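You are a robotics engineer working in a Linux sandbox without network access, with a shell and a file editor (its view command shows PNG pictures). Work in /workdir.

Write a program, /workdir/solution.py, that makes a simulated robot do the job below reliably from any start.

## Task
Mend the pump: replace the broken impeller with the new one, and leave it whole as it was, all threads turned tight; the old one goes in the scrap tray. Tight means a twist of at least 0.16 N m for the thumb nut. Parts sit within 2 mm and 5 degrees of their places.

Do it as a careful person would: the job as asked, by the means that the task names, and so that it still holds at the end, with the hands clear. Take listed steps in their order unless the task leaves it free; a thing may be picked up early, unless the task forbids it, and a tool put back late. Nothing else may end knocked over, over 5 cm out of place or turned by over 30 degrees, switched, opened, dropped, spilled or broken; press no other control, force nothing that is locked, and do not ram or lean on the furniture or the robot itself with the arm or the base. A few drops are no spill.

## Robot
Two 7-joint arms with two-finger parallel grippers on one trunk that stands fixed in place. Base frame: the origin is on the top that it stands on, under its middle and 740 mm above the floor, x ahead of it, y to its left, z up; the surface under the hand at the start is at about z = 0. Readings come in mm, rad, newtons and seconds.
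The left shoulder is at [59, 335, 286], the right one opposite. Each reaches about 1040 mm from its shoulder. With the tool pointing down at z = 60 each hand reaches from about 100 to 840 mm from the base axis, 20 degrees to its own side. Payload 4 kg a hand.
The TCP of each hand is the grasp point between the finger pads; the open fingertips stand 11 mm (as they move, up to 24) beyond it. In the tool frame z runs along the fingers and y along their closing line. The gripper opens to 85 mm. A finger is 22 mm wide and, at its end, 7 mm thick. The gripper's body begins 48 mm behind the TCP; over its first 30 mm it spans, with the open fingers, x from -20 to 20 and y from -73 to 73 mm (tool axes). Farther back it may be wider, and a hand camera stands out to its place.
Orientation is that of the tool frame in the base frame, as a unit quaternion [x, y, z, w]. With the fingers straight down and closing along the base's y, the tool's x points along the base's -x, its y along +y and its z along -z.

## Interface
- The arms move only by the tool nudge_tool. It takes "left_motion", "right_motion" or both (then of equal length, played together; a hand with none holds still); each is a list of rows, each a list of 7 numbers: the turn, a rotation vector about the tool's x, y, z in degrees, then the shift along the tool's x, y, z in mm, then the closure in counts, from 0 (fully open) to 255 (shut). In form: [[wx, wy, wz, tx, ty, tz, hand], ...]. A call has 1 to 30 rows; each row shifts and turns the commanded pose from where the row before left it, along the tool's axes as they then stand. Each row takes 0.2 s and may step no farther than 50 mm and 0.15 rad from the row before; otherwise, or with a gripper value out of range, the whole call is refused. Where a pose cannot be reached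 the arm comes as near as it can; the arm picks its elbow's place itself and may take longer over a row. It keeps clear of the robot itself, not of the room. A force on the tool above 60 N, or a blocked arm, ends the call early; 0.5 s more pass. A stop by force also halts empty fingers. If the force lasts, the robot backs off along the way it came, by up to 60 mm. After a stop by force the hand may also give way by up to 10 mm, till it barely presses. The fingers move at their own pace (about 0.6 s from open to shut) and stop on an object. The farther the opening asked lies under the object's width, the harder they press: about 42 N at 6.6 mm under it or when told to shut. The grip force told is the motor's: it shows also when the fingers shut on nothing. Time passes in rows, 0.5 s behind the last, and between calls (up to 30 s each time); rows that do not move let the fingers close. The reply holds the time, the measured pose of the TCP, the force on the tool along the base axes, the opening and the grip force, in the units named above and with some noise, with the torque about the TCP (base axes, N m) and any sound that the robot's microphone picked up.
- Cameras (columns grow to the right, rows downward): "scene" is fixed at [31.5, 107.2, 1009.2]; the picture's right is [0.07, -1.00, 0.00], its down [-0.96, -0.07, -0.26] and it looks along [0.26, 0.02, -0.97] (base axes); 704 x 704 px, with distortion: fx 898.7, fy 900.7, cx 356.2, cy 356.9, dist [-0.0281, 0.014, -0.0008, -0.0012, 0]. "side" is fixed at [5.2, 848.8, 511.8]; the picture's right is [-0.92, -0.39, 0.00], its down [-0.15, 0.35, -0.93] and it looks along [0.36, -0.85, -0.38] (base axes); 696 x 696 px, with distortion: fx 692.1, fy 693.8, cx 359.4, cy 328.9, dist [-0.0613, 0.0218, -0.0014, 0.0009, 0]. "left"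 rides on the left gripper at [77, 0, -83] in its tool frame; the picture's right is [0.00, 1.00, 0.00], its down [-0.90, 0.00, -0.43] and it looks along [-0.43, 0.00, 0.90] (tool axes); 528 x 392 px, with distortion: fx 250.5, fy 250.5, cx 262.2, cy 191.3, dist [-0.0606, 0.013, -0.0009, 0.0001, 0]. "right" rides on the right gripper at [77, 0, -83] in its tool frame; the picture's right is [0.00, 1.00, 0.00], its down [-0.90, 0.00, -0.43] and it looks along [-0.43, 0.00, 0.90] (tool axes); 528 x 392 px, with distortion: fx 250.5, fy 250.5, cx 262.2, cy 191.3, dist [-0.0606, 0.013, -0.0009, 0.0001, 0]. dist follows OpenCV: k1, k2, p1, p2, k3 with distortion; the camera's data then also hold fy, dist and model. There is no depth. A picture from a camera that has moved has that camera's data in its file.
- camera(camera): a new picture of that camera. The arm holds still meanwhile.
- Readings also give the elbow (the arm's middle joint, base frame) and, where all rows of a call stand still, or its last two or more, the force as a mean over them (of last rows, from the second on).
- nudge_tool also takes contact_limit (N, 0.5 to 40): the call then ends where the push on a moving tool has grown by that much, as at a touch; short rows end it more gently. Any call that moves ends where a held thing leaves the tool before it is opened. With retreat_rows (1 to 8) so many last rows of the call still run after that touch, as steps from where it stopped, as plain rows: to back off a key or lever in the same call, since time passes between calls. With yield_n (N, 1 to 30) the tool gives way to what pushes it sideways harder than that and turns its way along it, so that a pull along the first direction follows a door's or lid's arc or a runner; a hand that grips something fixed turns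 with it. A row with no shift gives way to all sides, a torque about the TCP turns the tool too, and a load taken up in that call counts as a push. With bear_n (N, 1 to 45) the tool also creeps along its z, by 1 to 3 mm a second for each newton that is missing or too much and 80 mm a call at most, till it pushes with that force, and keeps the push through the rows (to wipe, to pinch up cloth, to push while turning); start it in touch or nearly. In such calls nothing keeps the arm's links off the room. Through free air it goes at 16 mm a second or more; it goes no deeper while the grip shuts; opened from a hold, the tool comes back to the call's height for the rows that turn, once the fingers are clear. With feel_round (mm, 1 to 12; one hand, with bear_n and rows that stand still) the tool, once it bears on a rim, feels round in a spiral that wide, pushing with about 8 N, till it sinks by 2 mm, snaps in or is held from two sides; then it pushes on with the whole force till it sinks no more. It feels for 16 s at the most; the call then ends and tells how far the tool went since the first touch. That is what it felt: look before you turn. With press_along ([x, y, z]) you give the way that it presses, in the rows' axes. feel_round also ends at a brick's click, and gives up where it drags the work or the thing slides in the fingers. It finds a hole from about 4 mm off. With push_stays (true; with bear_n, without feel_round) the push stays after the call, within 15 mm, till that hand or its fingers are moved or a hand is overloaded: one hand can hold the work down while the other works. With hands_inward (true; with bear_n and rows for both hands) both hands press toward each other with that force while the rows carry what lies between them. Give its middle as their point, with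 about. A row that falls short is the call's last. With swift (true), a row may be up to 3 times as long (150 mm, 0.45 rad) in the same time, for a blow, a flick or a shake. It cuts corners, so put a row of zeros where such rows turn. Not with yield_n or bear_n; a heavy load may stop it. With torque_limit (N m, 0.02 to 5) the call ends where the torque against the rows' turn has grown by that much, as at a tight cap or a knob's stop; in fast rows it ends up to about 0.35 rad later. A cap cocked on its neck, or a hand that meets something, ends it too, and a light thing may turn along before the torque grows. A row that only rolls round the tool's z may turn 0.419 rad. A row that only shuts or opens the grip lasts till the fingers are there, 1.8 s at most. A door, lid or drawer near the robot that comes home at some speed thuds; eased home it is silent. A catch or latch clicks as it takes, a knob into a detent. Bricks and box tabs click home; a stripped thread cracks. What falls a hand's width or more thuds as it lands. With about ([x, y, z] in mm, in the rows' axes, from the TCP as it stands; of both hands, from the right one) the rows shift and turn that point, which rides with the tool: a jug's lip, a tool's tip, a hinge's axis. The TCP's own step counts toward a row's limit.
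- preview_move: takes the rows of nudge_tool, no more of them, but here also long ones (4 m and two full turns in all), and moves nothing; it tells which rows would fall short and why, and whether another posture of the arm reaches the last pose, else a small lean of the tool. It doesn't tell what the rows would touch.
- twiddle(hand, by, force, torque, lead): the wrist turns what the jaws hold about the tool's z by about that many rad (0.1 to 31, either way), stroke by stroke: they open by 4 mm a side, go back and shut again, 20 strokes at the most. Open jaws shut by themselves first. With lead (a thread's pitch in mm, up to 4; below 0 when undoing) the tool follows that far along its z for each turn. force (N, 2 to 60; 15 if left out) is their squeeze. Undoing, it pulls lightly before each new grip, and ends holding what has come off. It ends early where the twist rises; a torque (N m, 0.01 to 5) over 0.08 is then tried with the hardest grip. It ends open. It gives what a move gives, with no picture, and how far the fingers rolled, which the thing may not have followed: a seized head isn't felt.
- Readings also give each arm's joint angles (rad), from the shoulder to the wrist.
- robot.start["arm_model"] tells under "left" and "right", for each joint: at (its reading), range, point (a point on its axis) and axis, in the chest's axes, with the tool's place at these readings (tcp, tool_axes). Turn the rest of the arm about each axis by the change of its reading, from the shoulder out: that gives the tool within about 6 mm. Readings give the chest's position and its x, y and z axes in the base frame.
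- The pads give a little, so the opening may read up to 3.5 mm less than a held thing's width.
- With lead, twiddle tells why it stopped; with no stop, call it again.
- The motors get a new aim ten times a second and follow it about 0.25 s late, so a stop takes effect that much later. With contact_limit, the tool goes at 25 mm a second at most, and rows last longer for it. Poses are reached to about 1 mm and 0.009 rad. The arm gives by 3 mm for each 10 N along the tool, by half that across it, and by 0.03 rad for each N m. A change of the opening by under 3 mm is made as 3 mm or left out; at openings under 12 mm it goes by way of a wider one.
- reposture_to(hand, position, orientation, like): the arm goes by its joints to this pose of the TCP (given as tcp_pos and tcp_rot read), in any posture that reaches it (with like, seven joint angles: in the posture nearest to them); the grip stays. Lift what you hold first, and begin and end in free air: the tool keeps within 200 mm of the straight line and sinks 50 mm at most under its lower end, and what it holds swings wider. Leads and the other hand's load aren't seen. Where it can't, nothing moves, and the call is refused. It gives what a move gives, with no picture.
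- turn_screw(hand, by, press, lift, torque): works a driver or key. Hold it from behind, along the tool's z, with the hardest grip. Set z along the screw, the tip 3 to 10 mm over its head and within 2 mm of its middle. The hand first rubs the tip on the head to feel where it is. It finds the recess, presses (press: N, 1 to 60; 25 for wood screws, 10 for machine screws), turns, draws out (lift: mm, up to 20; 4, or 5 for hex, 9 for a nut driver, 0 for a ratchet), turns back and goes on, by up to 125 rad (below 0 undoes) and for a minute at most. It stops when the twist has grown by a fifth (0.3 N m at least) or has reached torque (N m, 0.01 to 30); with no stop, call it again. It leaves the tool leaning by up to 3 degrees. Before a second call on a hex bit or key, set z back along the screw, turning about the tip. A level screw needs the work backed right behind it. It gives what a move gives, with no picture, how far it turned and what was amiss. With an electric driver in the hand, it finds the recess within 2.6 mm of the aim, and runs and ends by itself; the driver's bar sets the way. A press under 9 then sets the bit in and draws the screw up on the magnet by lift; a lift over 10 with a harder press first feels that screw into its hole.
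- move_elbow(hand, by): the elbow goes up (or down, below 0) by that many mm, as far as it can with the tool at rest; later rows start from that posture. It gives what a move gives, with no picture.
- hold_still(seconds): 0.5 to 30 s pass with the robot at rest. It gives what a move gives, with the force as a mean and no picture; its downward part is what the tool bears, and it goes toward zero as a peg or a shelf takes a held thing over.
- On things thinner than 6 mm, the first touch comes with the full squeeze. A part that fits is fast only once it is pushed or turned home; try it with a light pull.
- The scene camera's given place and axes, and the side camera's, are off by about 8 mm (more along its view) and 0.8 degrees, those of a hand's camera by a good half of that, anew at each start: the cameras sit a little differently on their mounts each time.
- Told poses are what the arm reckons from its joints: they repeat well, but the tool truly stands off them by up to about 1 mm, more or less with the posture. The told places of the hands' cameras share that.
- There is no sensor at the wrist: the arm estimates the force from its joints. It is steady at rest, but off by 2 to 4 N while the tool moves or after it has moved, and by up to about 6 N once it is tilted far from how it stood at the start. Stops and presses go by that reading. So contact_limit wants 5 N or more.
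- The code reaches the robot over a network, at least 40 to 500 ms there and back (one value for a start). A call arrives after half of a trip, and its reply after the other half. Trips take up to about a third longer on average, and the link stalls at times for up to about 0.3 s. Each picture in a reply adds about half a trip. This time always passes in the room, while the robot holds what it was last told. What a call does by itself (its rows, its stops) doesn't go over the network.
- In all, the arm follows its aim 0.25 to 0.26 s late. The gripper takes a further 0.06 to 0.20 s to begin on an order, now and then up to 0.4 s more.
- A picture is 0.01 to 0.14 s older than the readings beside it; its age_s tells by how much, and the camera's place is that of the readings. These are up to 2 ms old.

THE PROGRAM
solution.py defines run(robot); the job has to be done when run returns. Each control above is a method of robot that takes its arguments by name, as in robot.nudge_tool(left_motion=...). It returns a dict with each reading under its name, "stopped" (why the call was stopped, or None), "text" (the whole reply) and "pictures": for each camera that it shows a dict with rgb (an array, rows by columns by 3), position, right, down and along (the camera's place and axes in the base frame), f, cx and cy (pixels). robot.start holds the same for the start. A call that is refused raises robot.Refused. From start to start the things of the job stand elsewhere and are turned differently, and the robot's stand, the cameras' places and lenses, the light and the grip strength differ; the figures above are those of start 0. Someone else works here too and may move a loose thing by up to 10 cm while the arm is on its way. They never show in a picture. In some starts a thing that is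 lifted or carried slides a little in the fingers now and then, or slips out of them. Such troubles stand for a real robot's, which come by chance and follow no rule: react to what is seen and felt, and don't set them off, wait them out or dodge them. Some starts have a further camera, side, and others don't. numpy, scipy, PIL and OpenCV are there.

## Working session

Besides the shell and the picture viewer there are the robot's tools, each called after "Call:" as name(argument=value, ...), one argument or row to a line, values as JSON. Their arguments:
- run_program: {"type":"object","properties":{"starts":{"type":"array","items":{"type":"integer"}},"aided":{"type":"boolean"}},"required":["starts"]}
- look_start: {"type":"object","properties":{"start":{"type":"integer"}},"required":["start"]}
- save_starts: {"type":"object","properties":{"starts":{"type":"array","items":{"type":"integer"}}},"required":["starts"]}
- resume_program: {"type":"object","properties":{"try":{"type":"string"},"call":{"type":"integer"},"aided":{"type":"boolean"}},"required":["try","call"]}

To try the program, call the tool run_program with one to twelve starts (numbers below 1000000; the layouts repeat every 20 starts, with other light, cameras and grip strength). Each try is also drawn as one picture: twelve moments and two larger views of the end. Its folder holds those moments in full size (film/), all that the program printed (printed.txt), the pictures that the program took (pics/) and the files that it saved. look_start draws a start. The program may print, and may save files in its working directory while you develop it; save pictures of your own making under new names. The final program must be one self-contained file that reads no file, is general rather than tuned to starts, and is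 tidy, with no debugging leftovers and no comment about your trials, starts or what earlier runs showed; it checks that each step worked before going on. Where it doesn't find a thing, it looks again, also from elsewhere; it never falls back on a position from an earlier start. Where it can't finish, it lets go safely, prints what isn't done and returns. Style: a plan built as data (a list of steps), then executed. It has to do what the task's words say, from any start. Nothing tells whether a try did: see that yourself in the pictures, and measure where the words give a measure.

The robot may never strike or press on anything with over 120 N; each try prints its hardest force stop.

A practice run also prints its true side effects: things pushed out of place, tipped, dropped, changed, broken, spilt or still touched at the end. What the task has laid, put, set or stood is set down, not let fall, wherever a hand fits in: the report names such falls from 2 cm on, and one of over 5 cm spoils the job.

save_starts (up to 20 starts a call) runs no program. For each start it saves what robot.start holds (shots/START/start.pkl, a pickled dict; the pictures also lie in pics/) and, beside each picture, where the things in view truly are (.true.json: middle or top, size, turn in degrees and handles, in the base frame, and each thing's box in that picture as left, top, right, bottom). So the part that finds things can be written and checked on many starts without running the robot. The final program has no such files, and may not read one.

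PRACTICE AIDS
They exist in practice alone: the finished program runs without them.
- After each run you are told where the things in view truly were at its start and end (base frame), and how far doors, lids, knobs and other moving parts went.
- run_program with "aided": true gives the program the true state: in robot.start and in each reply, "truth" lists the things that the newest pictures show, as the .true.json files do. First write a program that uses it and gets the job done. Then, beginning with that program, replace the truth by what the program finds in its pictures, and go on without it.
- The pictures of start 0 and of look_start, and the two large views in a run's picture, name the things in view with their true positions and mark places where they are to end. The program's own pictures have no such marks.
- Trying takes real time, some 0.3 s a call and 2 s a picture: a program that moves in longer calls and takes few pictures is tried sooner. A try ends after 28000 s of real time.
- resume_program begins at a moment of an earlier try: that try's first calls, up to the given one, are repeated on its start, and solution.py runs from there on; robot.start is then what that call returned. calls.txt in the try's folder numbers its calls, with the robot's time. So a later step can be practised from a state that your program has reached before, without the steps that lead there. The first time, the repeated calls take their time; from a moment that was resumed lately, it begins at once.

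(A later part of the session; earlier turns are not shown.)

Call:
run_program(
  starts=[256,257,258,259,260,261,262,263,264,265,266,267],
)

```text
start 256: the program ran to its end; ended at 1805 s after 825 calls; force stops 0; side effects: none; picture: runs/064_start256/film.png
truly, at the start (base frame, mm): pump motor middle [309.0, -58.0, 61.0], turned -84.0 degrees; new impeller middle [316.0, -232.0, 8.0], turned -31.0 degrees; coin trap middle [309.0, -58.0, 86.0], turned -84.0 degrees; pump housing middle [311.0, -75.0, 97.0], turned -84.0 degrees; clamp ring middle [308.0, -47.0, 116.0], turned -84.0 degrees; lock cap middle [309.0, -58.0, 94.0], turned -84.0 degrees; thumb nut middle [356.0, -80.0, 123.0], turned -84.0 degrees; thumb nut middle [304.0, -8.0, 123.0], turned -84.0 degrees; thumb nut middle [268.0, -88.0, 123.0], turned -84.0 degrees; broken impeller middle [309.0, -58.0, 79.0], turned -84.0 degrees; scrap tray top [147.0, 62.0, 4.0], turned -75.0 degrees; pump leaflet middle [589.0, 140.0, 133.0], turned -90.0 degrees; crown middle [415.0, 190.0, 9.0], turned -90.0 degrees; small tier middle [310.0, 195.0, 12.0], turned -90.0 degrees; large tier middle [400.0, 310.0, 13.0], turned -90.0 degrees; wheel disc middle [290.0, -395.0, 16.0], turned 14.0 degrees
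truly, at the end (base frame, mm): pump motor middle [309.0, -59.0, 61.0], turned -84.0 degrees; new impeller middle [309.0, -59.0, 79.0], turned -24.0 degrees; coin trap middle [309.0, -60.0, 86.0], turned -84.0 degrees; pump housing middle [311.0, -75.0, 96.0], turned -84.0 degrees; clamp ring middle [309.0, -48.0, 116.0], turned -84.0 degrees; lock cap middle [309.0, -59.0, 94.0], turned -69.0 degrees; thumb nut middle [356.0, -80.0, 123.0], turned 56.0 degrees; thumb nut middle [304.0, -8.0, 123.0], turned 83.0 degrees; thumb nut middle [268.0, -89.0, 123.0], turned 96.0 degrees; broken impeller middle [148.0, 61.0, 12.0], turned -135.0 degrees; scrap tray top [147.0, 62.0, 4.0], turned -75.0 degrees; scrap tray middle [147.0, 62.0, 11.0], turned -75.0 degrees; small tier middle [310.0, 195.0, 12.0], turned -90.0 degrees; fountain base middle [337.0, 490.0, 40.0], turned -90.0 degrees; switch knob middle [220.0, 215.0, 9.0], turned -20.0 degrees; auger middle [230.0, 640.0, 79.0], turned -70.0 degrees
The pump is mended.

start 257: the program ran to its end; ended at 1842 s after 805 calls; force stops 0; side effects: none; picture: runs/064_start257/film.png
truly, at the start (base frame, mm): pump motor middle [241.0, 4.0, 61.0], turned -72.0 degrees; new impeller middle [396.0, 156.0, 8.0], turned -25.0 degrees; pump housing middle [246.0, -12.0, 97.0], turned -72.0 degrees; clamp ring middle [237.0, 15.0, 116.0], turned -72.0 degrees; lock cap middle [241.0, 4.0, 94.0], turned -72.0 degrees; thumb nut middle [291.0, -6.0, 123.0], turned -72.0 degrees; thumb nut middle [225.0, 53.0, 123.0], turned -72.0 degrees; thumb nut middle [207.0, -34.0, 123.0], turned -72.0 degrees; broken impeller middle [241.0, 4.0, 79.0], turned -72.0 degrees; scrap tray top [182.0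, 184.0, 4.0], turned -57.0 degrees; pump leaflet middle [589.0, 240.0, 133.0], turned -90.0 degrees; crown middle [415.0, 290.0, 9.0], turned -90.0 degrees; small tier middle [310.0, 295.0, 12.0], turned -90.0 degrees; prize wheel leaflet middle [675.0, -87.0, 133.0], turned 0.0 degrees; wheel stand middle [531.0, -310.0, 50.0], turned 0.0 degrees; large tier middle [400.0, 410.0, 13.0], turned -90.0 degrees
truly, at the end (base frame, mm): pump motor middle [241.0, 5.0, 61.0], turned -72.0 degrees; new impeller middle [241.0, 5.0, 79.0], turned -12.0 degrees; pump housing middle [246.0, -10.0, 96.0], turned -72.0 degrees; clamp ring middle [238.0, 17.0, 116.0], turned -72.0 degrees; lock cap middle [241.0, 5.0, 94.0], turned -72.0 degrees; thumb nut middle [291.0, -5.0, 123.0], turned 81.0 degrees; thumb nut middle [225.0, 54.0, 123.0], turned -163.0 degrees; thumb nut middle [207.0, -33.0, 123.0], turned 116.0 degrees; broken impeller middle [182.0, 185.0, 12.0], turned -90.0 degrees; scrap tray top [182.0, 184.0, 4.0], turned -57.0 degrees; scrap tray middle [182.0, 184.0, 11.0], turned -57.0 degrees; medium tier middle [253.0, 420.0, 13.0], turned -90.0 degrees; wheel disc middle [290.0, -295.0, 16.0], turned 14.0 degrees; fountain base middle [338.0, 590.0, 40.0], turned -90.0 degrees; large tier middle [400.0, 410.0, 13.0], turned -90.0 degrees; switch knob middle [220.0, 315.0, 9.0], turned -20.0 degrees
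The pump is mended.

start 258: the program ran to its end; ended at 2037 s after 821 calls; force stops 0; side effects: none; picture: runs/064_start258/film.png
truly, at the start (base frame, mm): pump motor middle [227.0, -100.0, 61.0], turned -63.0 degrees; new impeller middle [391.0, 120.0, 8.0], turned -86.0 degrees; pump housing middle [235.0, -115.0, 97.0], turned -63.0 degrees; clamp ring middle [222.0, -90.0, 116.0], turned -63.0 degrees; lock cap middle [227.0, -100.0, 94.0], turned -63.0 degrees; thumb nut middle [278.0, -103.0, 123.0], turned -63.0 degrees; thumb nut middle [204.0, -55.0, 123.0], turned -63.0 degrees; thumb nut middle [199.0, -143.0, 123.0], turned -63.0 degrees; broken impeller middle [227.0, -100.0, 79.0], turned -63.0 degrees; scrap tray top [262.0, 91.0, 4.0], turned -86.0 degrees; pointer post middle [450.0, -530.0, 30.0], turned 0.0 degrees; pump leaflet middle [589.0, 140.0, 133.0], turned -90.0 degrees; wheel stand middle [531.0, -410.0, 50.0], turned 0.0 degrees; pointer nut middle [580.0, -530.0, 10.0], turned 0.0 degrees; pointer middle [325.0, -530.0, 5.0], turned 6.0 degrees; wheel disc middle [290.0, -395.0, 16.0], turned 14.0 degrees
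truly, at the end (base frame, mm): pump motor middle [225.0, -100.0, 61.0], turned -62.0 degrees; new impeller middle [225.0, -99.0, 79.0], turned -62.0 degrees; pump housing middle [232.0, -114.0, 96.0], turned -62.0 degrees; clamp ring middle [219.0, -90.0, 116.0], turned -62.0 degrees; lock cap middle [225.0, -100.0, 94.0], turned -48.0 degrees; thumb nut middle [276.0, -102.0, 123.0], turned 84.0 degrees; thumb nut middle [201.0, -55.0, 123.0], turned 104.0 degrees; thumb nut middle [198.0, -143.0, 123.0], turned 104.0 degrees; broken impeller middle [262.0, 91.0, 12.0], turned -105.0 degrees; scrap tray top [262.0, 91.0, 4.0], turned -86.0 degrees; scrap tray middle [262.0, 91.0, 11.0], turned -86.0 degrees; small tier middle [310.0, 195.0, 12.0], turned -90.0 degrees; fountain base middle [337.0, 490.0, 40.0], turned -90.0 degrees; auger middle [230.0, 640.0, 79.0], turned -70.0 degrees; switch knob middle [220.0, 215.0, 9.0], turned -20.0 degrees; crown middle [415.0, 190.0, 9.0], turned -90.0 degrees
The pump is mended.

start 259: the program ran to its end; ended at 2070 s after 844 calls; force stops 0; side effects: none; picture: runs/064_start259/film.png
truly, at the start (base frame, mm): pump motor middle [238.0, -91.0, 61.0], turned -87.0 degrees; new impeller middle [388.0, -56.0, 8.0], turned 111.0 degrees; pump housing middle [239.0, -107.0, 97.0], turned -87.0 degrees; clamp ring middle [237.0, -79.0, 116.0], turned -87.0 degrees; lock cap middle [238.0, -91.0, 94.0], turned -87.0 degrees; thumb nut middle [283.0, -114.0, 123.0], turned -87.0 degrees; thumb nut middle [235.0, -40.0, 123.0], turned -87.0 degrees; thumb nut middle [195.0, -119.0, 123.0], turned -87.0 degrees; broken impeller middle [238.0, -91.0, 79.0], turned -87.0 degrees; scrap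 tray top [257.0, 62.0, 4.0], turned -96.0 degrees; pump leaflet middle [589.0, 140.0, 133.0], turned -90.0 degrees; prize wheel leaflet middle [675.0, -187.0, 133.0], turned 0.0 degrees; pointer post middle [450.0, -530.0, 30.0], turned 0.0 degrees; wheel stand middle [531.0, -410.0, 50.0], turned 0.0 degrees; crown middle [415.0, 190.0, 9.0], turned -90.0 degrees; pointer middle [325.0, -530.0, 5.0], turned 6.0 degrees
truly, at the end (base frame, mm): pump motor middle [240.0, -91.0, 61.0], turned -87.0 degrees; new impeller middle [240.0, -91.0, 79.0], turned 33.0 degrees; coin trap middle [240.0, -91.0, 86.0], turned -87.0 degrees; pump housing middle [241.0, -108.0, 96.0], turned -87.0 degrees; clamp ring middle [239.0, -80.0, 116.0], turned -87.0 degrees; lock cap middle [240.0, -91.0, 94.0], turned -85.0 degrees; thumb nut middle [285.0, -114.0, 123.0], turned 64.0 degrees; thumb nut middle [237.0, -40.0, 123.0], turned 82.0 degrees; thumb nut middle [197.0, -119.0, 123.0], turned 86.0 degrees; broken impeller middle [257.0, 63.0, 12.0], turned -105.0 degrees; scrap tray top [257.0, 62.0, 4.0], turned -96.0 degrees; scrap tray middle [257.0, 62.0, 11.0], turned -96.0 degrees; small tier middle [310.0, 195.0, 12.0], turned -90.0 degrees; fountain base middle [338.0, 490.0, 40.0], turned -90.0 degrees; switch knob middle [220.0, 215.0, 9.0], turned -20.0 degrees; crown middle [415.0, 190.0, 9.0], turned -90.0 degrees
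The pump is mended.

start 260: the program ran to its end; ended at 1763 s after 825 calls; force stops 0; side effects: none; picture: runs/064_start260/film.png
truly, at the start (base frame, mm): pump motor middle [275.0, 33.0, 61.0], turned -75.0 degrees; new impeller middle [408.0, -134.0, 8.0], turned -175.0 degrees; pump housing middle [279.0, 17.0, 97.0], turned -75.0 degrees; clamp ring middle [272.0, 44.0, 116.0], turned -75.0 degrees; lock cap middle [275.0, 33.0, 94.0], turned -75.0 degrees; thumb nut middle [324.0, 20.0, 123.0], turned -75.0 degrees; thumb nut middle [262.0, 83.0, 123.0], turned -75.0 degrees; thumb nut middle [239.0, -3.0, 123.0], turned -75.0 degrees; broken impeller middle [275.0, 33.0, 79.0], turned -75.0 degrees; scrap tray top [285.0, 196.0, 4.0], turned -89.0 degrees; pump leaflet middle [589.0, 240.0, 133.0], turned -90.0 degrees; crown middle [415.0, 290.0, 9.0], turned -90.0 degrees; prize wheel leaflet middle [675.0, -87.0, 133.0], turned 0.0 degrees; large tier middle [400.0, 410.0, 13.0], turned -90.0 degrees; small tier middle [310.0, 295.0, 12.0], turned -90.0 degrees; scrap tray middle [285.0, 196.0, 11.0], turned -89.0 degrees
truly, at the end (base frame, mm): pump motor middle [276.0, 34.0, 61.0], turned -75.0 degrees; new impeller middle [276.0, 35.0, 79.0], turned 163.0 degrees; pump housing middle [280.0, 20.0, 96.0], turned -75.0 degrees; clamp ring middle [274.0, 46.0, 116.0], turned -76.0 degrees; lock cap middle [276.0, 34.0, 94.0], turned -75.0 degrees; thumb nut middle [326.0, 21.0, 123.0], turned 70.0 degrees; thumb nut middle [263.0, 84.0, 123.0], turned 81.0 degrees; thumb nut middle [240.0, -1.0, 123.0], turned 99.0 degrees; broken impeller middle [286.0, 197.0, 12.0], turned -105.0 degrees; scrap tray top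 [286.0, 196.0, 4.0], turned -89.0 degrees; scrap tray middle [286.0, 196.0, 11.0], turned -89.0 degrees; medium tier middle [253.0, 420.0, 13.0], turned -90.0 degrees; wheel disc middle [290.0, -295.0, 16.0], turned 14.0 degrees; fountain base middle [338.0, 590.0, 40.0], turned -90.0 degrees; large tier middle [400.0, 410.0, 13.0], turned -90.0 degrees; switch knob middle [220.0, 315.0, 9.0], turned -20.0 degrees
The pump is mended.

start 261: the program ran to its end; ended at 1991 s after 851 calls; force stops 0; side effects: none; picture: runs/064_start261/film.png
truly, at the start (base frame, mm): pump motor middle [321.0, -49.0, 61.0], turned -98.0 degrees; new impeller middle [123.0, -39.0, 8.0], turned 101.0 degrees; coin trap middle [320.0, -49.0, 86.0], turned -98.0 degrees; pump housing middle [318.0, -65.0, 97.0], turned -98.0 degrees; clamp ring middle [322.0, -38.0, 116.0], turned -98.0 degrees; lock cap middle [321.0, -49.0, 94.0], turned -98.0 degrees; thumb nut middle [361.0, -81.0, 123.0], turned -98.0 degrees; thumb nut middle [328.0, 1.0, 123.0], turned -98.0 degrees; thumb nut middle [273.0, -68.0, 123.0], turned -98.0 degrees; broken impeller middle [320.0, -49.0, 79.0], turned -98.0 degrees; scrap tray top [112.0, 148.0, 4.0], turned -101.0 degrees; wheel stand middle [531.0, -310.0, 50.0], turned 0.0 degrees; pointer post middle [450.0, -430.0, 30.0], turned 0.0 degrees; wheel disc middle [290.0, -295.0, 16.0], turned 14.0 degrees; pointer nut middle [580.0, -430.0, 10.0], turned 0.0 degrees; prize wheel leaflet middle [675.0, -87.0, 133.0], turned 0.0 degrees
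truly, at the end (base frame, mm): pump motor middle [320.0, -47.0, 61.0], turned -99.0 degrees; new impeller middle [320.0, -47.0, 79.0], turned 140.0 degrees; coin trap middle [320.0, -48.0, 86.0], turned -99.0 degrees; pump housing middle [317.0, -64.0, 96.0], turned -99.0 degrees; clamp ring middle [321.0, -36.0, 116.0], turned -99.0 degrees; lock cap middle [320.0, -47.0, 94.0], turned -99.0 degrees; thumb nut middle [359.0, -79.0, 123.0], turned 60.0 degrees; thumb nut middle [328.0, 3.0, 123.0], turned 84.0 degrees; thumb nut middle [272.0, -65.0, 123.0], turned 90.0 degrees; broken impeller middle [111.0, 149.0, 12.0], turned -105.0 degrees; scrap tray top [112.0, 148.0, 4.0], turned -101.0 degrees; scrap tray middle [112.0, 148.0, 11.0], turned -101.0 degrees; medium tier middle [253.0, 420.0, 13.0], turned -90.0 degrees; wheel disc middle [290.0, -295.0, 16.0], turned 14.0 degrees; large tier middle [400.0, 410.0, 13.0], turned -90.0 degrees; fountain base middle [338.0, 590.0, 40.0], turned -90.0 degrees
The pump is mended.

start 262: the program ran to its end; ended at 1913 s after 838 calls; force stops 0; side effects: none; picture: runs/064_start262/film.png
truly, at the start (base frame, mm): pump motor middle [330.0, 23.0, 61.0], turned -101.0 degrees; new impeller middle [136.0, -58.0, 8.0], turned 5.0 degrees; coin trap middle [330.0, 23.0, 86.0], turned -101.0 degrees; pump housing middle [327.0, 6.0, 97.0], turned -101.0 degrees; clamp ring middle [332.0, 34.0, 116.0], turned -101.0 degrees; lock cap middle [330.0, 23.0, 94.0], turned -101.0 degrees; thumb nut middle [369.0, -11.0, 123.0], turned -101.0 degrees; thumb nut middle [340.0, 73.0, 123.0], turned -101.0 degrees; thumb nut middle [282.0, 6.0, 123.0], turned -101.0 degrees; broken impeller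 middle [330.0, 23.0, 79.0], turned -101.0 degrees; scrap tray top [155.0, 62.0, 4.0], turned 11.0 degrees; pump leaflet middle [589.0, 240.0, 133.0], turned -90.0 degrees; crown middle [415.0, 290.0, 9.0], turned -90.0 degrees; small tier middle [310.0, 295.0, 12.0], turned -90.0 degrees; large tier middle [400.0, 410.0, 13.0], turned -90.0 degrees; switch knob middle [220.0, 315.0, 9.0], turned -20.0 degrees
truly, at the end (base frame, mm): pump motor middle [330.0, 24.0, 61.0], turned -101.0 degrees; new impeller middle [330.0, 24.0, 79.0], turned 80.0 degrees; coin trap middle [331.0, 24.0, 86.0], turned -100.0 degrees; pump housing middle [327.0, 8.0, 96.0], turned -101.0 degrees; clamp ring middle [333.0, 35.0, 116.0], turned -101.0 degrees; lock cap middle [330.0, 24.0, 94.0], turned -101.0 degrees; thumb nut middle [369.0, -10.0, 123.0], turned 74.0 degrees; thumb nut middle [340.0, 74.0, 123.0], turned 62.0 degrees; thumb nut middle [282.0, 7.0, 123.0], turned 49.0 degrees; broken impeller middle [157.0, 63.0, 12.0], turned 150.0 degrees; scrap tray top [155.0, 62.0, 4.0], turned 11.0 degrees; scrap tray middle [155.0, 62.0, 11.0], turned 11.0 degrees; medium tier middle [253.0, 420.0, 13.0], turned -90.0 degrees; wheel disc middle [290.0, -295.0, 16.0], turned 14.0 degrees; fountain base middle [337.0, 590.0, 40.0], turned -90.0 degrees; large tier middle [400.0, 410.0, 13.0], turned -90.0 degrees
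Could not put the broken impeller in the scrap tray: the fingers are empty
The pump is mended.

start 263: the program ran to its end; ended at 1694 s after 809 calls; force stops 0; side effects: none; picture: runs/064_start263/film.png
truly, at the start (base frame, mm): pump motor middle [274.0, -107.0, 61.0], turned -84.0 degrees; new impeller middle [425.0, -210.0, 8.0], turned 3.0 degrees; pump housing middle [276.0, -123.0, 97.0], turned -84.0 degrees; clamp ring middle [273.0, -95.0, 116.0], turned -84.0 degrees; lock cap middle [274.0, -107.0, 94.0], turned -84.0 degrees; thumb nut middle [321.0, -127.0, 123.0], turned -84.0 degrees; thumb nut middle [269.0, -56.0, 123.0], turned -84.0 degrees; thumb nut middle [233.0, -136.0, 123.0], turned -84.0 degrees; broken impeller middle [274.0, -107.0, 79.0], turned -84.0 degrees; scrap tray top [227.0, 66.0, 4.0], turned -83.0 degrees; pump leaflet middle [589.0, 140.0, 133.0], turned -90.0 degrees; pointer post middle [450.0, -530.0, 30.0], turned 0.0 degrees; wheel stand middle [531.0, -410.0, 50.0], turned 0.0 degrees; pointer nut middle [580.0, -530.0, 10.0], turned 0.0 degrees; pointer middle [325.0, -530.0, 5.0], turned 6.0 degrees; prize wheel leaflet middle [675.0, -186.0, 133.0], turned 0.0 degrees
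truly, at the end (base frame, mm): pump motor middle [274.0, -106.0, 61.0], turned -84.0 degrees; new impeller middle [274.0, -106.0, 79.0], turned -85.0 degrees; pump housing middle [276.0, -122.0, 97.0], turned -85.0 degrees; clamp ring middle [273.0, -94.0, 117.0], turned -85.0 degrees; lock cap middle [274.0, -106.0, 94.0], turned -84.0 degrees; thumb nut middle [476.0, -74.0, 14.0], turned 131.0 degrees; thumb nut middle [269.0, -55.0, 124.0], turned 154.0 degrees; thumb nut middle [232.0, -135.0, 124.0], turned 178.0 degrees; broken impeller middle [227.0, 67.0, 12.0], turned -105.0 degrees; scrap tray top [227.0, 66.0, 4.0], turned -83.0 degrees; fountain base middle [337.0, 490.0, 40.0], turned -90.0 degrees; auger middle [230.0, 640.0, 79.0], turned -70.0 degrees; medium tier middle [253.0, 320.0, 13.0], turned -90.0 degrees; auger nut middle [215.0, 570.0, 12.0], turned -90.0 degrees; prize wheel leaflet middle [677.0, -176.0, 133.0], turned -2.0 degrees; large tier middle [400.0, 310.0, 13.0], turned -90.0 degrees
Could not screw on thumb nut 1: the fingers are empty
Could not put things right: the hand cannot get at the thumb nut 1
Could not put things right: the hand cannot get at the thumb nut 1
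Could not put things right: the hand cannot get at the thumb nut 1
Could not screw on thumb nut 1: the hand cannot get at the thumb nut 1
Could not put things right: the hand cannot get at the thumb nut 1
Could not put things right: the hand cannot get at the thumb nut 1
Could not put things right: the hand cannot get at the thumb nut 1
Could not screw on thumb nut 1: the hand cannot get at the thumb nut 1
Could not put things right: the hand cannot get at the thumb nut 1
Could not put things right: the hand cannot get at the thumb nut 1
Could not put things right: the hand cannot get at the thumb nut 1
Could not screw on thumb nut 1: the hand cannot get at the thumb nut 1
Could not put things right: the hand cannot get at the thumb nut 1
Could not put things right: the hand cannot get at the thumb nut 1
Could not put things right: the hand cannot get at the thumb nut 1
Not done: screw on thumb nut 1; tighten thumb nut 1; tighten thumb nut 2; tighten thumb nut 3; tighten thumb nut 1 once more; tighten thumb nut 2 once more; tighten thumb nut 3 once more; see that thumb nut 1 sits in its place; see that thumb nut 2 sits in its place; see that thumb nut 3 sits in its place; see that the broken impeller is in the tray; take the hand away

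start 264: the program ran to its end; ended at 1799 s after 820 calls; force stops 0; side effects: none; picture: runs/064_start264/film.png
truly, at the start (base frame, mm): pump motor middle [202.0, -82.0, 61.0], turned -121.0 degrees; new impeller middle [361.0, -227.0, 8.0], turned -19.0 degrees; pump housing middle [193.0, -96.0, 97.0], turned -121.0 degrees; clamp ring middle [208.0, -72.0, 116.0], turned -121.0 degrees; lock cap middle [202.0, -82.0, 94.0], turned -121.0 degrees; thumb nut middle [226.0, -127.0, 123.0], turned -121.0 degrees; thumb nut middle [228.0, -39.0, 123.0], turned -121.0 degrees; thumb nut middle [151.0, -81.0, 123.0], turned -121.0 degrees; broken impeller middle [202.0, -82.0, 79.0], turned -121.0 degrees; scrap tray top [191.0, 122.0, 4.0], turned -85.0 degrees; pump leaflet middle [589.0, 140.0, 133.0], turned -90.0 degrees; wheel stand middle [531.0, -410.0, 50.0], turned 0.0 degrees; pointer post middle [450.0, -530.0, 30.0], turned 0.0 degrees; crown middle [415.0, 190.0, 9.0], turned -90.0 degrees; wheel disc middle [290.0, -395.0, 16.0], turned 14.0 degrees; prize wheel leaflet middle [675.0, -187.0, 133.0], turned 0.0 degrees
truly, at the end (base frame, mm): pump motor middle [203.0, -83.0, 61.0], turned -122.0 degrees; new impeller middle [203.0, -82.0, 79.0], turned -2.0 degrees; pump housing middle [194.0, -96.0, 96.0], turned -122.0 degrees; clamp ring middle [209.0, -72.0, 116.0], turned -122.0 degrees; lock cap middle [203.0, -83.0, 94.0], turned -153.0 degrees; thumb nut middle [226.0, -128.0, 123.0], turned 23.0 degrees; thumb nut middle [230.0, -40.0, 123.0], turned 68.0 degrees; thumb nut middle [152.0, -81.0, 123.0], turned 61.0 degrees; broken impeller middle [190.0, 123.0, 12.0], turned -90.0 degrees; scrap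 tray top [191.0, 122.0, 4.0], turned -85.0 degrees; scrap tray middle [191.0, 122.0, 11.0], turned -85.0 degrees; small tier middle [310.0, 195.0, 12.0], turned -90.0 degrees; fountain base middle [338.0, 490.0, 40.0], turned -90.0 degrees; auger middle [230.0, 640.0, 79.0], turned -70.0 degrees; switch knob middle [220.0, 215.0, 9.0], turned -20.0 degrees; crown middle [415.0, 190.0, 9.0], turned -90.0 degrees
The pump is mended.

start 265: the program ran to its end; ended at 1759 s after 828 calls; force stops 0; side effects: none; picture: runs/064_start265/film.png
truly, at the start (base frame, mm): pump motor middle [205.0, -52.0, 61.0], turned -125.0 degrees; new impeller middle [364.0, 153.0, 8.0], turned 129.0 degrees; pump housing middle [195.0, -66.0, 97.0], turned -125.0 degrees; clamp ring middle [211.0, -43.0, 116.0], turned -125.0 degrees; lock cap middle [205.0, -52.0, 94.0], turned -125.0 degrees; thumb nut middle [226.0, -99.0, 123.0], turned -125.0 degrees; thumb nut middle [234.0, -11.0, 123.0], turned -125.0 degrees; thumb nut middle [154.0, -47.0, 123.0], turned -125.0 degrees; broken impeller middle [205.0, -52.0, 79.0], turned -125.0 degrees; scrap tray top [242.0, 147.0, 4.0], turned -17.0 degrees; pump leaflet middle [589.0, 240.0, 133.0], turned -90.0 degrees; wheel stand middle [531.0, -310.0, 50.0], turned 0.0 degrees; pointer post middle [450.0, -430.0, 30.0], turned 0.0 degrees; prize wheel leaflet middle [675.0, -87.0, 133.0], turned 0.0 degrees; wheel disc middle [290.0, -295.0, 16.0], turned 14.0 degrees; crown middle [415.0, 290.0, 9.0], turned -90.0 degrees
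truly, at the end (base frame, mm): pump motor middle [204.0, -52.0, 61.0], turned -126.0 degrees; new impeller middle [203.0, -52.0, 79.0], turned 114.0 degrees; pump housing middle [194.0, -64.0, 96.0], turned -126.0 degrees; clamp ring middle [211.0, -42.0, 116.0], turned -125.0 degrees; lock cap middle [204.0, -52.0, 94.0], turned -141.0 degrees; thumb nut middle [225.0, -98.0, 123.0], turned 26.0 degrees; thumb nut middle [233.0, -10.0, 123.0], turned 40.0 degrees; thumb nut middle [153.0, -47.0, 123.0], turned 46.0 degrees; broken impeller middle [240.0, 148.0, 12.0], turned -76.0 degrees; scrap tray top [242.0, 148.0, 4.0], turned -17.0 degrees; scrap tray middle [242.0, 148.0, 11.0], turned -17.0 degrees; medium tier middle [253.0, 420.0, 13.0], turned -90.0 degrees; wheel disc middle [290.0, -295.0, 16.0], turned 14.0 degrees; large tier middle [400.0, 410.0, 13.0], turned -90.0 degrees; fountain base middle [338.0, 590.0, 40.0], turned -90.0 degrees; switch knob middle [220.0, 315.0, 9.0], turned -20.0 degrees
The pump is mended.

start 266: the program ran to its end; ended at 1727 s after 814 calls; force stops 0; side effects: none; picture: runs/064_start266/film.png
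truly, at the start (base frame, mm): pump motor middle [171.0, -6.0, 61.0], turned -120.0 degrees; new impeller middle [312.0, -222.0, 8.0], turned 69.0 degrees; pump housing middle [162.0, -20.0, 97.0], turned -120.0 degrees; clamp ring middle [176.0, 4.0, 116.0], turned -120.0 degrees; lock cap middle [171.0, -6.0, 94.0], turned -120.0 degrees; thumb nut middle [196.0, -50.0, 123.0], turned -120.0 degrees; thumb nut middle [196.0, 38.0, 123.0], turned -120.0 degrees; thumb nut middle [120.0, -6.0, 123.0], turned -120.0 degrees; broken impeller middle [171.0, -6.0, 79.0], turned -120.0 degrees; scrap tray top [351.0, 55.0, 4.0], turned 81.0 degrees; pump leaflet middle [589.0, 140.0, 133.0], turned -90.0 degrees; prize wheel leaflet middle [675.0, -187.0, 133.0], turned 0.0 degrees; crown middle [415.0, 190.0, 9.0], turned -90.0 degrees; small tier middle [310.0, 195.0, 12.0], turned -90.0 degrees; wheel stand middle [531.0, -410.0, 50.0], turned 0.0 degrees; scrap tray middle [351.0, 55.0, 11.0], turned 81.0 degrees
truly, at the end (base frame, mm): pump motor middle [171.0, -6.0, 61.0], turned -120.0 degrees; new impeller middle [171.0, -6.0, 79.0], turned 61.0 degrees; pump housing middle [163.0, -20.0, 96.0], turned -120.0 degrees; clamp ring middle [177.0, 4.0, 116.0], turned -120.0 degrees; lock cap middle [171.0, -6.0, 94.0], turned -105.0 degrees; thumb nut middle [197.0, -50.0, 123.0], turned 17.0 degrees; thumb nut middle [196.0, 38.0, 123.0], turned 58.0 degrees; thumb nut middle [120.0, -6.0, 123.0], turned 40.0 degrees; broken impeller middle [351.0, 56.0, 12.0], turned -120.0 degrees; scrap tray top [351.0, 55.0, 4.0], turned 81.0 degrees; scrap tray middle [351.0, 55.0, 11.0], turned 81.0 degrees; small tier middle [310.0, 195.0, 12.0], turned -90.0 degrees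; fountain base middle [338.0, 490.0, 40.0], turned -90.0 degrees; auger middle [230.0, 640.0, 79.0], turned -70.0 degrees; switch knob middle [220.0, 215.0, 9.0], turned -20.0 degrees; crown middle [415.0, 190.0, 9.0], turned -90.0 degrees
The pump is mended.

start 267: the program ran to its end; ended at 1706 s after 834 calls; force stops 0; side effects: none; picture: runs/064_start267/film.png
truly, at the start (base frame, mm): pump motor middle [187.0, -55.0, 61.0], turned -85.0 degrees; new impeller middle [264.0, -204.0, 8.0], turned 101.0 degrees; pump housing middle [189.0, -72.0, 97.0], turned -85.0 degrees; clamp ring middle [186.0, -44.0, 116.0], turned -85.0 degrees; lock cap middle [187.0, -55.0, 94.0], turned -85.0 degrees; thumb nut middle [234.0, -77.0, 123.0], turned -85.0 degrees; thumb nut middle [183.0, -5.0, 123.0], turned -85.0 degrees; thumb nut middle [146.0, -85.0, 123.0], turned -85.0 degrees; broken impeller middle [187.0, -55.0, 79.0], turned -85.0 degrees; scrap tray top [345.0, 28.0, 4.0], turned -90.0 degrees; pump leaflet middle [589.0, 140.0, 133.0], turned -90.0 degrees; wheel disc middle [290.0, -395.0, 16.0], turned 14.0 degrees; wheel stand middle [531.0, -410.0, 50.0], turned 0.0 degrees; prize wheel leaflet middle [675.0, -187.0, 133.0], turned 0.0 degrees; scrap tray middle [345.0, 28.0, 11.0], turned -90.0 degrees; crown middle [415.0, 190.0, 9.0], turned -90.0 degrees
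truly, at the end (base frame, mm): pump motor middle [187.0, -53.0, 61.0], turned -85.0 degrees; new impeller middle [187.0, -53.0, 79.0], turned 156.0 degrees; pump housing middle [188.0, -69.0, 96.0], turned -84.0 degrees; clamp ring middle [186.0, -41.0, 116.0], turned -85.0 degrees; lock cap middle [187.0, -53.0, 94.0], turned -85.0 degrees; thumb nut middle [233.0, -74.0, 123.0], turned 69.0 degrees; thumb nut middle [182.0, -3.0, 123.0], turned 77.0 degrees; thumb nut middle [145.0, -83.0, 123.0], turned 75.0 degrees; broken impeller middle [344.0, 29.0, 12.0], turned -120.0 degrees; scrap tray top [345.0, 28.0, 4.0], turned -90.0 degrees; scrap tray middle [345.0, 28.0, 11.0], turned -90.0 degrees; small tier middle [310.0, 195.0, 12.0], turned -90.0 degrees; fountain base middle [338.0, 490.0, 40.0], turned -90.0 degrees; switch knob middle [220.0, 215.0, 9.0], turned -20.0 degrees; auger middle [230.0, 640.0, 79.0], turned -70.0 degrees; crown middle [415.0, 190.0, 9.0], turned -90.0 degrees
The pump is mended.
```

```bash
cd /workdir; for r in 061_start247 064_start257 064_start256; do echo $r; awk '/twiddle/{f=1} f{printf "%s:%s:%s ", $1,$2,substr($4,1,2)}' runs/$r/calls.txt | cut -c1-2200; echo; done; cat dev.py
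```

```text
061_start247
928:2279.5:tw 929:2282.7:nu 930:2294.8:tw 931:2296.3:nu 932:2297.8:nu 933:2303.1:nu 934:2304.5:nu 935:2309.4:nu 936:2309.8:ca 937:2311.6:nu 938:2313.9:nu 939:2314.3:ca 940:2315.9:nu 941:2317.0:nu 942:2318.1:nu 943:2321.1:nu 944:2337.5:tw 945:2340.7:nu 946:2342.0:nu 947:2346.9:nu 948:2348.2:nu 949:2352.8:nu 950:2353.2:ca 951:2355.0:nu 952:2357.3:nu 953:2357.7:ca 954:2359.3:nu 955:2360.5:nu 956:2361.6:nu 957:2362.7:nu 958:2365.6:nu 959:2373.7:tw 960:2376.8:nu 961:2390.0:tw 962:2391.5:nu 963:2392.8:nu 964:2395.0:nu 965:2396.3:nu 966:2398.9:nu 967:2399.3:ca 968:2401.0:nu 969:2403.3:nu 970:2403.7:ca 971:2405.3:nu 972:2408.2:nu 973:2415.9:tw 974:2419.2:nu 975:2435.2:tw 976:2438.4:nu 977:2451.9:tw 978:2453.7:nu 979:2455.2:nu 980:2460.6:nu 981:2461.8:nu 982:2466.8:nu 983:2467.3:ca 984:2469.0:nu 985:2471.6:nu 986:2472.0:ca 987:2473.6:nu 988:2476.5:nu 989:2488.1:tw 990:2489.2:nu 991:2490.8:nu 992:2493.8:nu 993:2495.1:nu 994:2498.1:nu 995:2498.5:ca 996:2500.3:nu 997:2502.6:nu 998:2503.0:ca 999:2504.6:nu 1000:2507.5:nu 1001:2520.9:tw 1002:2522.6:nu 1003:2524.1:nu 1004:2527.9:nu 1005:2529.2:nu 1006:2531.9:nu 1007:2532.3:ca 1008:2534.2:nu 1009:2534.6:ca 1010:2536.4:nu 1011:2536.9:ca 1012:2539.7:nu 1013:2540.1:ca 1014:2540.9:ca 1015:2544.9:nu 

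064_start257
714:1612.5:tw 715:1615.5:nu 716:1628.1:tw 717:1629.6:nu 718:1631.0:nu 719:1633.0:nu 720:1634.6:nu 721:1637.2:nu 722:1637.5:ca 723:1639.0:nu 724:1641.2:nu 725:1641.4:ca 726:1642.8:nu 727:1643.7:nu 728:1644.7:nu 729:1645.6:nu 730:1648.6:nu 731:1657.4:tw 732:1660.4:nu 733:1672.0:tw 734:1673.0:nu 735:1674.4:nu 736:1680.4:nu 737:1681.5:nu 738:1686.0:nu 739:1686.2:ca 740:1687.8:nu 741:1689.9:nu 742:1690.2:ca 743:1691.5:nu 744:1692.5:nu 745:1693.4:nu 746:1694.4:nu 747:1697.4:nu 748:1705.0:tw 749:1708.0:nu 750:1719.5:tw 751:1720.5:nu 752:1721.9:nu 753:1727.1:nu 754:1728.2:nu 755:1732.5:nu 756:1732.7:ca 757:1734.3:nu 758:1736.4:nu 759:1736.7:ca 760:1738.0:nu 761:1739.0:nu 762:1740.0:nu 763:1742.7:nu 764:1755.8:tw 765:1757.3:nu 766:1758.7:nu 767:1764.6:nu 768:1766.5:nu 769:1771.2:nu 770:1771.4:ca 771:1773.0:nu 772:1775.1:nu 773:1775.4:ca 774:1776.7:nu 775:1779.5:nu 776:1791.5:tw 777:1792.8:nu 778:1793.9:nu 779:1795.4:nu 780:1796.6:nu 781:1799.0:nu 782:1799.2:ca 783:1800.9:nu 784:1803.0:nu 785:1803.3:ca 786:1804.6:nu 787:1805.6:nu 788:1806.6:nu 789:1807.5:nu 790:1810.3:nu 791:1821.9:tw 792:1822.9:nu 793:1824.1:nu 794:1825.3:nu 795:1826.5:nu 796:1828.9:nu 797:1829.2:ca 798:1830.8:nu 799:1831.1:ca 800:1832.8:nu 801:1833.0:ca 802:1836.8:nu 803:1837.1:ca 804:1837.7:ca 805:1841.4:nu 

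064_start256
737:1545.6:tw 738:1548.5:nu 739:1560.3:tw 740:1561.4:nu 741:1562.7:nu 742:1568.1:nu 743:1569.1:nu 744:1572.6:nu 745:1572.8:ca 746:1574.1:nu 747:1576.2:nu 748:1576.3:ca 749:1577.5:nu 750:1578.4:nu 751:1579.3:nu 752:1580.1:nu 753:1582.7:nu 754:1592.0:tw 755:1594.9:nu 756:1607.5:tw 757:1608.8:nu 758:1610.1:nu 759:1615.5:nu 760:1616.5:nu 761:1620.7:nu 762:1620.8:ca 763:1622.2:nu 764:1624.2:nu 765:1624.3:ca 766:1625.5:nu 767:1628.1:nu 768:1635.6:tw 769:1638.5:nu 770:1651.9:tw 771:1652.8:nu 772:1654.0:nu 773:1659.5:nu 774:1660.5:nu 775:1665.6:nu 776:1665.8:ca 777:1667.1:nu 778:1669.2:nu 779:1669.3:ca 780:1670.4:nu 781:1671.3:nu 782:1672.1:nu 783:1672.9:nu 784:1675.6:nu 785:1691.8:tw 786:1694.7:nu 787:1707.5:tw 788:1708.7:nu 789:1710.0:nu 790:1714.3:nu 791:1715.4:nu 792:1718.9:nu 793:1719.0:ca 794:1720.4:nu 795:1722.4:nu 796:1722.6:ca 797:1723.7:nu 798:1726.7:nu 799:1739.7:tw 800:1741.0:nu 801:1742.0:nu 802:1747.5:nu 803:1748.6:nu 804:1752.7:nu 805:1752.8:ca 806:1754.2:nu 807:1756.2:nu 808:1756.4:ca 809:1757.5:nu 810:1760.2:nu 811:1782.8:tw 812:1785.3:nu 813:1786.5:nu 814:1791.2:nu 815:1792.2:nu 816:1794.5:nu 817:1794.7:ca 818:1796.2:nu 819:1796.3:ca 820:1797.8:nu 821:1797.9:ca 822:1800.4:nu 823:1800.5:ca 824:1800.9:ca 825:1804.5:nu 



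# ======================= development tracing =======================
import pickle, sys, time, traceback, os
np.set_printoptions(precision=1, suppress=True, linewidth=200)
class _Spy:
    def __init__(s, robot): s.r = robot; s.start = robot.start; s.Refused = robot.Refused; s.last = robot.start; s.truth = robot.start.get('truth') or []; s.n = 0; s.pics = 0; s.clock = robot.start['clock']
    def __getattr__(s, name):
        def call(**k):
            o = _inject(s, name, k) or getattr(s.r, name)(**k); s.n += 1; s.clock = o.get('clock', s.clock)
            if name == 'camera': s.truth = o.get('truth') or []; s.pics += 1
            else:
                s.last = o
                heard = [l for l in o['text'].split('\n') if l.startswith('heard')]
                heard += [l[:170] for l in o['text'].split('\n') if 'out of reach' in l or 'short by' in l]
                if name == 'twiddle' or heard or (o['stopped'] and 'changed by as much' not in o['stopped']):
                    _log(f"  !{name} {heard or ''} {o['stopped']} rolled={o.get('fingers rolled')} p={np.array(o[_J.arm.side + '_tcp_pos'])} w={o[_J.arm.side + '_grip_width']} q={np.array(o[_J.arm.side + '_joint angles'])}")
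            return o
        return call
INJECT = 0; _CARRIES = [0]; _NATURAL = (142, 145, 152)
def _inject(s, name, k):
    j = _J
    if not (INJECT and name == 'nudge_tool' and j.held and 'right_motion' in k and len(k) == 1 and sys._getframe(4).f_code.co_name == 'travel' and len(k['right_motion']) > 8): return
    _CARRIES[0] += 1
    if _CARRIES[0] not in INJECT: return
    rows = k['right_motion']; n = np.random.randint(0, len(rows) - 4); wide = round((85 - min(j.arm.width + 14, 85)) * 3)
    s.r.nudge_tool(right_motion=rows[:n] + [r[:6] + [wide] for r in rows[n:n + 2]] + [[0] * 6 + [wide]] * 2)
    o = s.r.nudge_tool(right_motion=[[0, 0, 0, 0, 0, 0, SHUT]]); _log(f'DROP {j.held.name} at {np.array(o["right_tcp_pos"])}'); print('DROP', j.held.name)
    return o
_F = None; _S = None; _J = None; _META = []
def _log(t): _F.write(f'{_S.clock:7.1f} #{_S.n:<4d} {t}\n'); _F.flush()
_NAMES = {id(BOARD): 'pump motor', id(NUT): 'thumb nut', id(CAP): 'lock cap', id(TRAP): 'coin trap', id(HOUSING): 'pump housing', id(RING): 'clamp ring', id(IMPELLER): 'new impeller', id(BROKEN_IMPELLER): 'broken impeller', id(TRAY): 'scrap tray'}
def _true(shape, pose):
    c = []
    for t in _S.truth:
        if t['name'] == _NAMES.get(id(shape)) and 'centre' in t:
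            off = {id(HOUSING): 16.2, id(RING): 0}.get(id(shape), 0)
            p = np.array(t['centre'][:2], float) - rot('z', t['yaw'])[:2, 0] * off
            if shape is RING: p = p + rot('z', t['yaw'])[:2, 0] * 11.6
            c.append((np.linalg.norm(p - pose.xy), f"err={pose.xy - p} dyaw={wrap(pose.yaw - t['yaw'], shape.period or 360):.0f} z={t['foot_top_z'][0]:.0f} tilt={t['tilt']:.0f}"))
    return min(c)[1] if c else ''
_fit = fit
def fit(shapes, pose, views, *a, **k):
    f = _fit(shapes, pose, views, *a, **k); who = sys._getframe(1).f_code.co_name
    if who in ('sight_pump', 'take_hold', 'roll_back'):
        _log(f"    {who} {_NAMES[id(shapes[0])]} s={f.support:.2f} n={f.count} at={f.pose.pos} yaw={f.pose.yaw:.1f} d={f.pose.pos - pose.pos} {_true(shapes[0], f.pose)}")
    if who == 'housing_lifted': _log(f'    housing_lifted s={f.support:.2f} n={f.count}')
    if who == '<genexpr>': _LAST.append(f)
    if who in ('<listcomp>', 'pump_lifted') and shapes[0] is BOARD and len(a) > 1 and a[1] == (8, 4, 2): _log(f'      lift fit s={f.support:.2f} n={f.count} z={f.pose.pos[2]:.1f} up={f.pose.axes[:2, 2] * 57}')
    return f
_LAST = []
_settle_on = settle_on
def settle_on(shape, pose, view, window):
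    f = _settle_on(shape, pose, view, window); who = sys._getframe(1).f_code.co_name
    if who.startswith(('sight', 'check_spout')):
        _log(f"    {who} {_NAMES[id(shape)]} " + (f"s={f.support:.2f} n={f.count} at={f.pose.pos} d={f.pose.pos - pose.pos} {_true(shape, f.pose)}" if f else f'NONE {_true(shape, pose)}'))
    return f
def _after(cls, name, say):
    old = getattr(cls, name)
    def new(self, *a, **k):
        _LAST.clear(); r = old(self, *a, **k); t = say(self, r, *a, **k)
        if t: _log(t)
        return r
    setattr(cls, name, new)
def _look(j, v):
    _META.append(dict(n=_S.n, pos=j.arm.tool.pos, axes=j.arm.tool.axes, width=j.arm.width, truth=_S.truth, lens=j.lens.errors.copy(), mat=j.mat, who=sys._getframe(2).f_code.co_name,
                      held=j.held and j.held.name, hold=j.held and (j.hold.pos, j.hold.axes), pump=j.pump and (j.pump.pos, j.pump.yaw)))
_after(Eyes, 'look', _look)
_after(Eyes, 'seek', lambda j, r, name, shape, *a, **k: f'  SEEK {name} -> {r.pos} {_true(shape, r)}')
_after(Eyes, 'calibrate', lambda j, r, *a: f'  lens {j.lens.errors.round(2).tolist()} {_true(BOARD, j.pump)}')
_after(Job, 'check_hold', lambda j, r, v: f"    check_hold z={r:.1f} hold={j.hold.pos} s={max(_LAST, key=lambda f: f.count).support:.2f} {_true(j.held.shape, j.pose_of(j.held))}")
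_after(Job, 'take_hold', lambda j, r, p, g: f"  HOLD {p.name} hold={j.hold.pos} w={j.arm.width} ff={_S.last['right_finger_force']} stance={j.arm.stance} q={np.array(_S.last['right_joint angles'])}")
_after(Eyes, 'pump_lifted', lambda j, r, p, v: f"    lifted={r}")
_after(Eyes, 'above_seat', lambda j, r, p, v, heights=0: f"    above_seat {p.name} {r and round(r, 1)} s={max(_LAST, key=lambda f: f.count).support if _LAST else 0:.2f} {_true(p.shape, j.seat_of(p))}")
_after(Arm, 'roll', lambda a, r, ang, *x, **k: f"      roll {ang:.0f} {a.stance} F={np.array(_S.last['right_contact_force'])} T={_S.last['right_torque'][2]} q={np.array(_S.last['right_joint angles'])}" if VERBOSE and k.get('torque_limit') else None)
def _nuts():
    p = [t for t in _S.truth if 'motor' in t['name']]
    if not p: return ''
    p = p[0]; return f"pump {p['centre'][:2]} {p['yaw']} nuts " + str(sorted((int((np.degrees(np.arctan2(t['centre'][1] - p['centre'][1], t['centre'][0] - p['centre'][0])) - p['yaw']) % 360 // 120) + 1, (t['yaw'] - p['yaw']) % 360) for t in _S.truth if 'thumb' in t['name'] and t['centre'][2] > 100))
_after(Job, 'reach_for_nut', lambda j, r, n, end: f'  RANGE {np.round(j.stroke_range(n))} {_nuts()}')
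_after(Job, 'check_seat', lambda j, r, n, **k: f'  SEATED {_nuts()}' if n in NUTS else None)
_after(Arm, 'lower', lambda a, r, goal, *x, **k: f'    lower short={r:.1f} off={a.stance[:2] - goal[:2]} F={np.array(_S.last["right_contact_force"])}' if a.stopped else None)
_after(Arm, 'swing', lambda a, r, goal: f'    SWING {a.side} by {sys._getframe(2).f_code.co_name}')
_after(Arm, 'settle', lambda a, r, goal: f'    settle off={a.stance - goal}' if np.hypot(*(a.stance - goal)[:2]) > .35 else None)
_fit_any_way = fit_any_way
def _tilt(p): return np.degrees(np.arccos(np.clip(p.axes[2, 2], -1, 1)))
def fit_any_way(shape, place, views, bed):
    f = _fit_any_way(shape, place, views, bed); _log(f"  ANYWAY {_NAMES[id(shape)]} place={place} s={f.support:.2f} n={f.count} at={f.pose.pos} tilt={_tilt(f.pose):.0f} yaw={f.pose.yaw:.0f} low={shape.span(f.pose)[0]:.1f} TRUE {[(t['centre'], t['tilt']) for t in _S.truth if t['name'] == _NAMES[id(shape)] and 'centre' in t]}"); return f
_likeliest_place = likeliest_place
def likeliest_place(*a):
    r = _likeliest_place(*a); _log(f'    vote {r[0]:.3f} {r[1]} views={len(a[1])}'); return r
_db = Arm.draw_back
def _draw_back(a):
    o = _S.last; _log(f"  HANDOVER {a.side} back: L {_J.left.stance} w={_J.left.width} q={np.array(o['left_joint angles'])} F={np.array(o['left_contact_force'])} R {_J.right.stance} q={np.array(o['right_joint angles'])} hold={_J.hold.pos}")
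    if VERBOSE: _J.look()
    _db(a)
Arm.draw_back = _draw_back
VERBOSE = False
_attempt = attempt
def attempt(robot, words, action, *things):
    _log('== ' + words); j = _J
    pickle.dump(dict(lens=j.lens.errors, mat=j.mat, bare=np.packbits(j.bare), pump=j.pump and (j.pump.pos, j.pump.axes), tray=j.tray and (j.tray.pos, j.tray.axes), closure=j.arm.closure,
                     loose={p.name: (q.pos, q.axes) for p, q in j.loose.items()}, turns={p.name: t for p, t in j.turns.items()}, words=words), open(f'state_{_S.n:04d}.pkl', 'wb'))
    try: action(*things)
    except (Trouble, robot.Refused) as trouble:
        _log(f'** TROUBLE {trouble} [{" < ".join(f.name for f in traceback.extract_tb(trouble.__traceback__)[:0:-1])}]'); print(f'{_S.clock:.0f} Could not {words}: {trouble}')
        return False
    return True
_Job = Job
RESUME = None; SHORT = False; THEN = ()
def Job(robot):
    global _J, PLAN
    _J = j = _Job(robot)
    if SHORT: PLAN = [s for s in PLAN if not s[0].startswith('tighten')]
    if RESUME:
        d = pickle.load(open(RESUME, 'rb')); parts = {p.name: p for p in NUTS + STACK + [OLD_IMPELLER, NEW_IMPELLER]}
        j.lens.adjust(d['lens']); j.mat = d['mat']; j.bare = np.unpackbits(d['bare'])[:j.bare.size].reshape(j.bare.shape) > 0; j.pump = Pose(*d['pump']); j.tray = Pose(*d['tray']); j.arm.closure = d['closure']
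        j.loose = {parts[n]: Pose(*q) for n, q in d['loose'].items()}; j.turns = {parts[n]: t for n, t in d['turns'].items()}
        if d['words'] == 'put things right': PLAN = [('recover', _Job.recover, parts[RESUME_PART])] + [s for s in PLAN if s[0] in THEN]
        else: PLAN = PLAN[[s[0] for s in PLAN].index(d['words']):]
    return j
_run = run
def print(*a, _p=print):
    _SAID.append(1)
    if len(_SAID) < 14 or str(a[0]).startswith(('robot', 'The', 'Not')): _p(' '.join(map(str, a))[:130])
_SAID = []
def run(robot):
    global _F, _S
    global INJECT
    if INJECT:
        np.random.seed(int(abs(robot.start['right_tcp_pos'][0]) * 1000) % 99991); INJECT = list(np.random.choice(np.arange(1, 26), INJECT, replace=False))
        if any(abs(robot.start['right_tcp_pos'][0] - x) < 0.3 and abs(robot.start['right_tcp_pos'][1] - y) < 0.3 for x, y in _NATURAL): INJECT = 0
    _F = open('trace.txt', 'w'); _S = _Spy(robot); t0 = time.time()
    try: _run(_S)
    except Exception: _log(traceback.format_exc()); raise
    finally:
        pickle.dump(_META, open('meta.pkl', 'wb')); print(f'robot {_S.clock:.0f} s, real {time.time() - t0:.0f} s, cpu {time.process_time():.0f}, calls {_S.n}, pictures {_S.pics}')
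```

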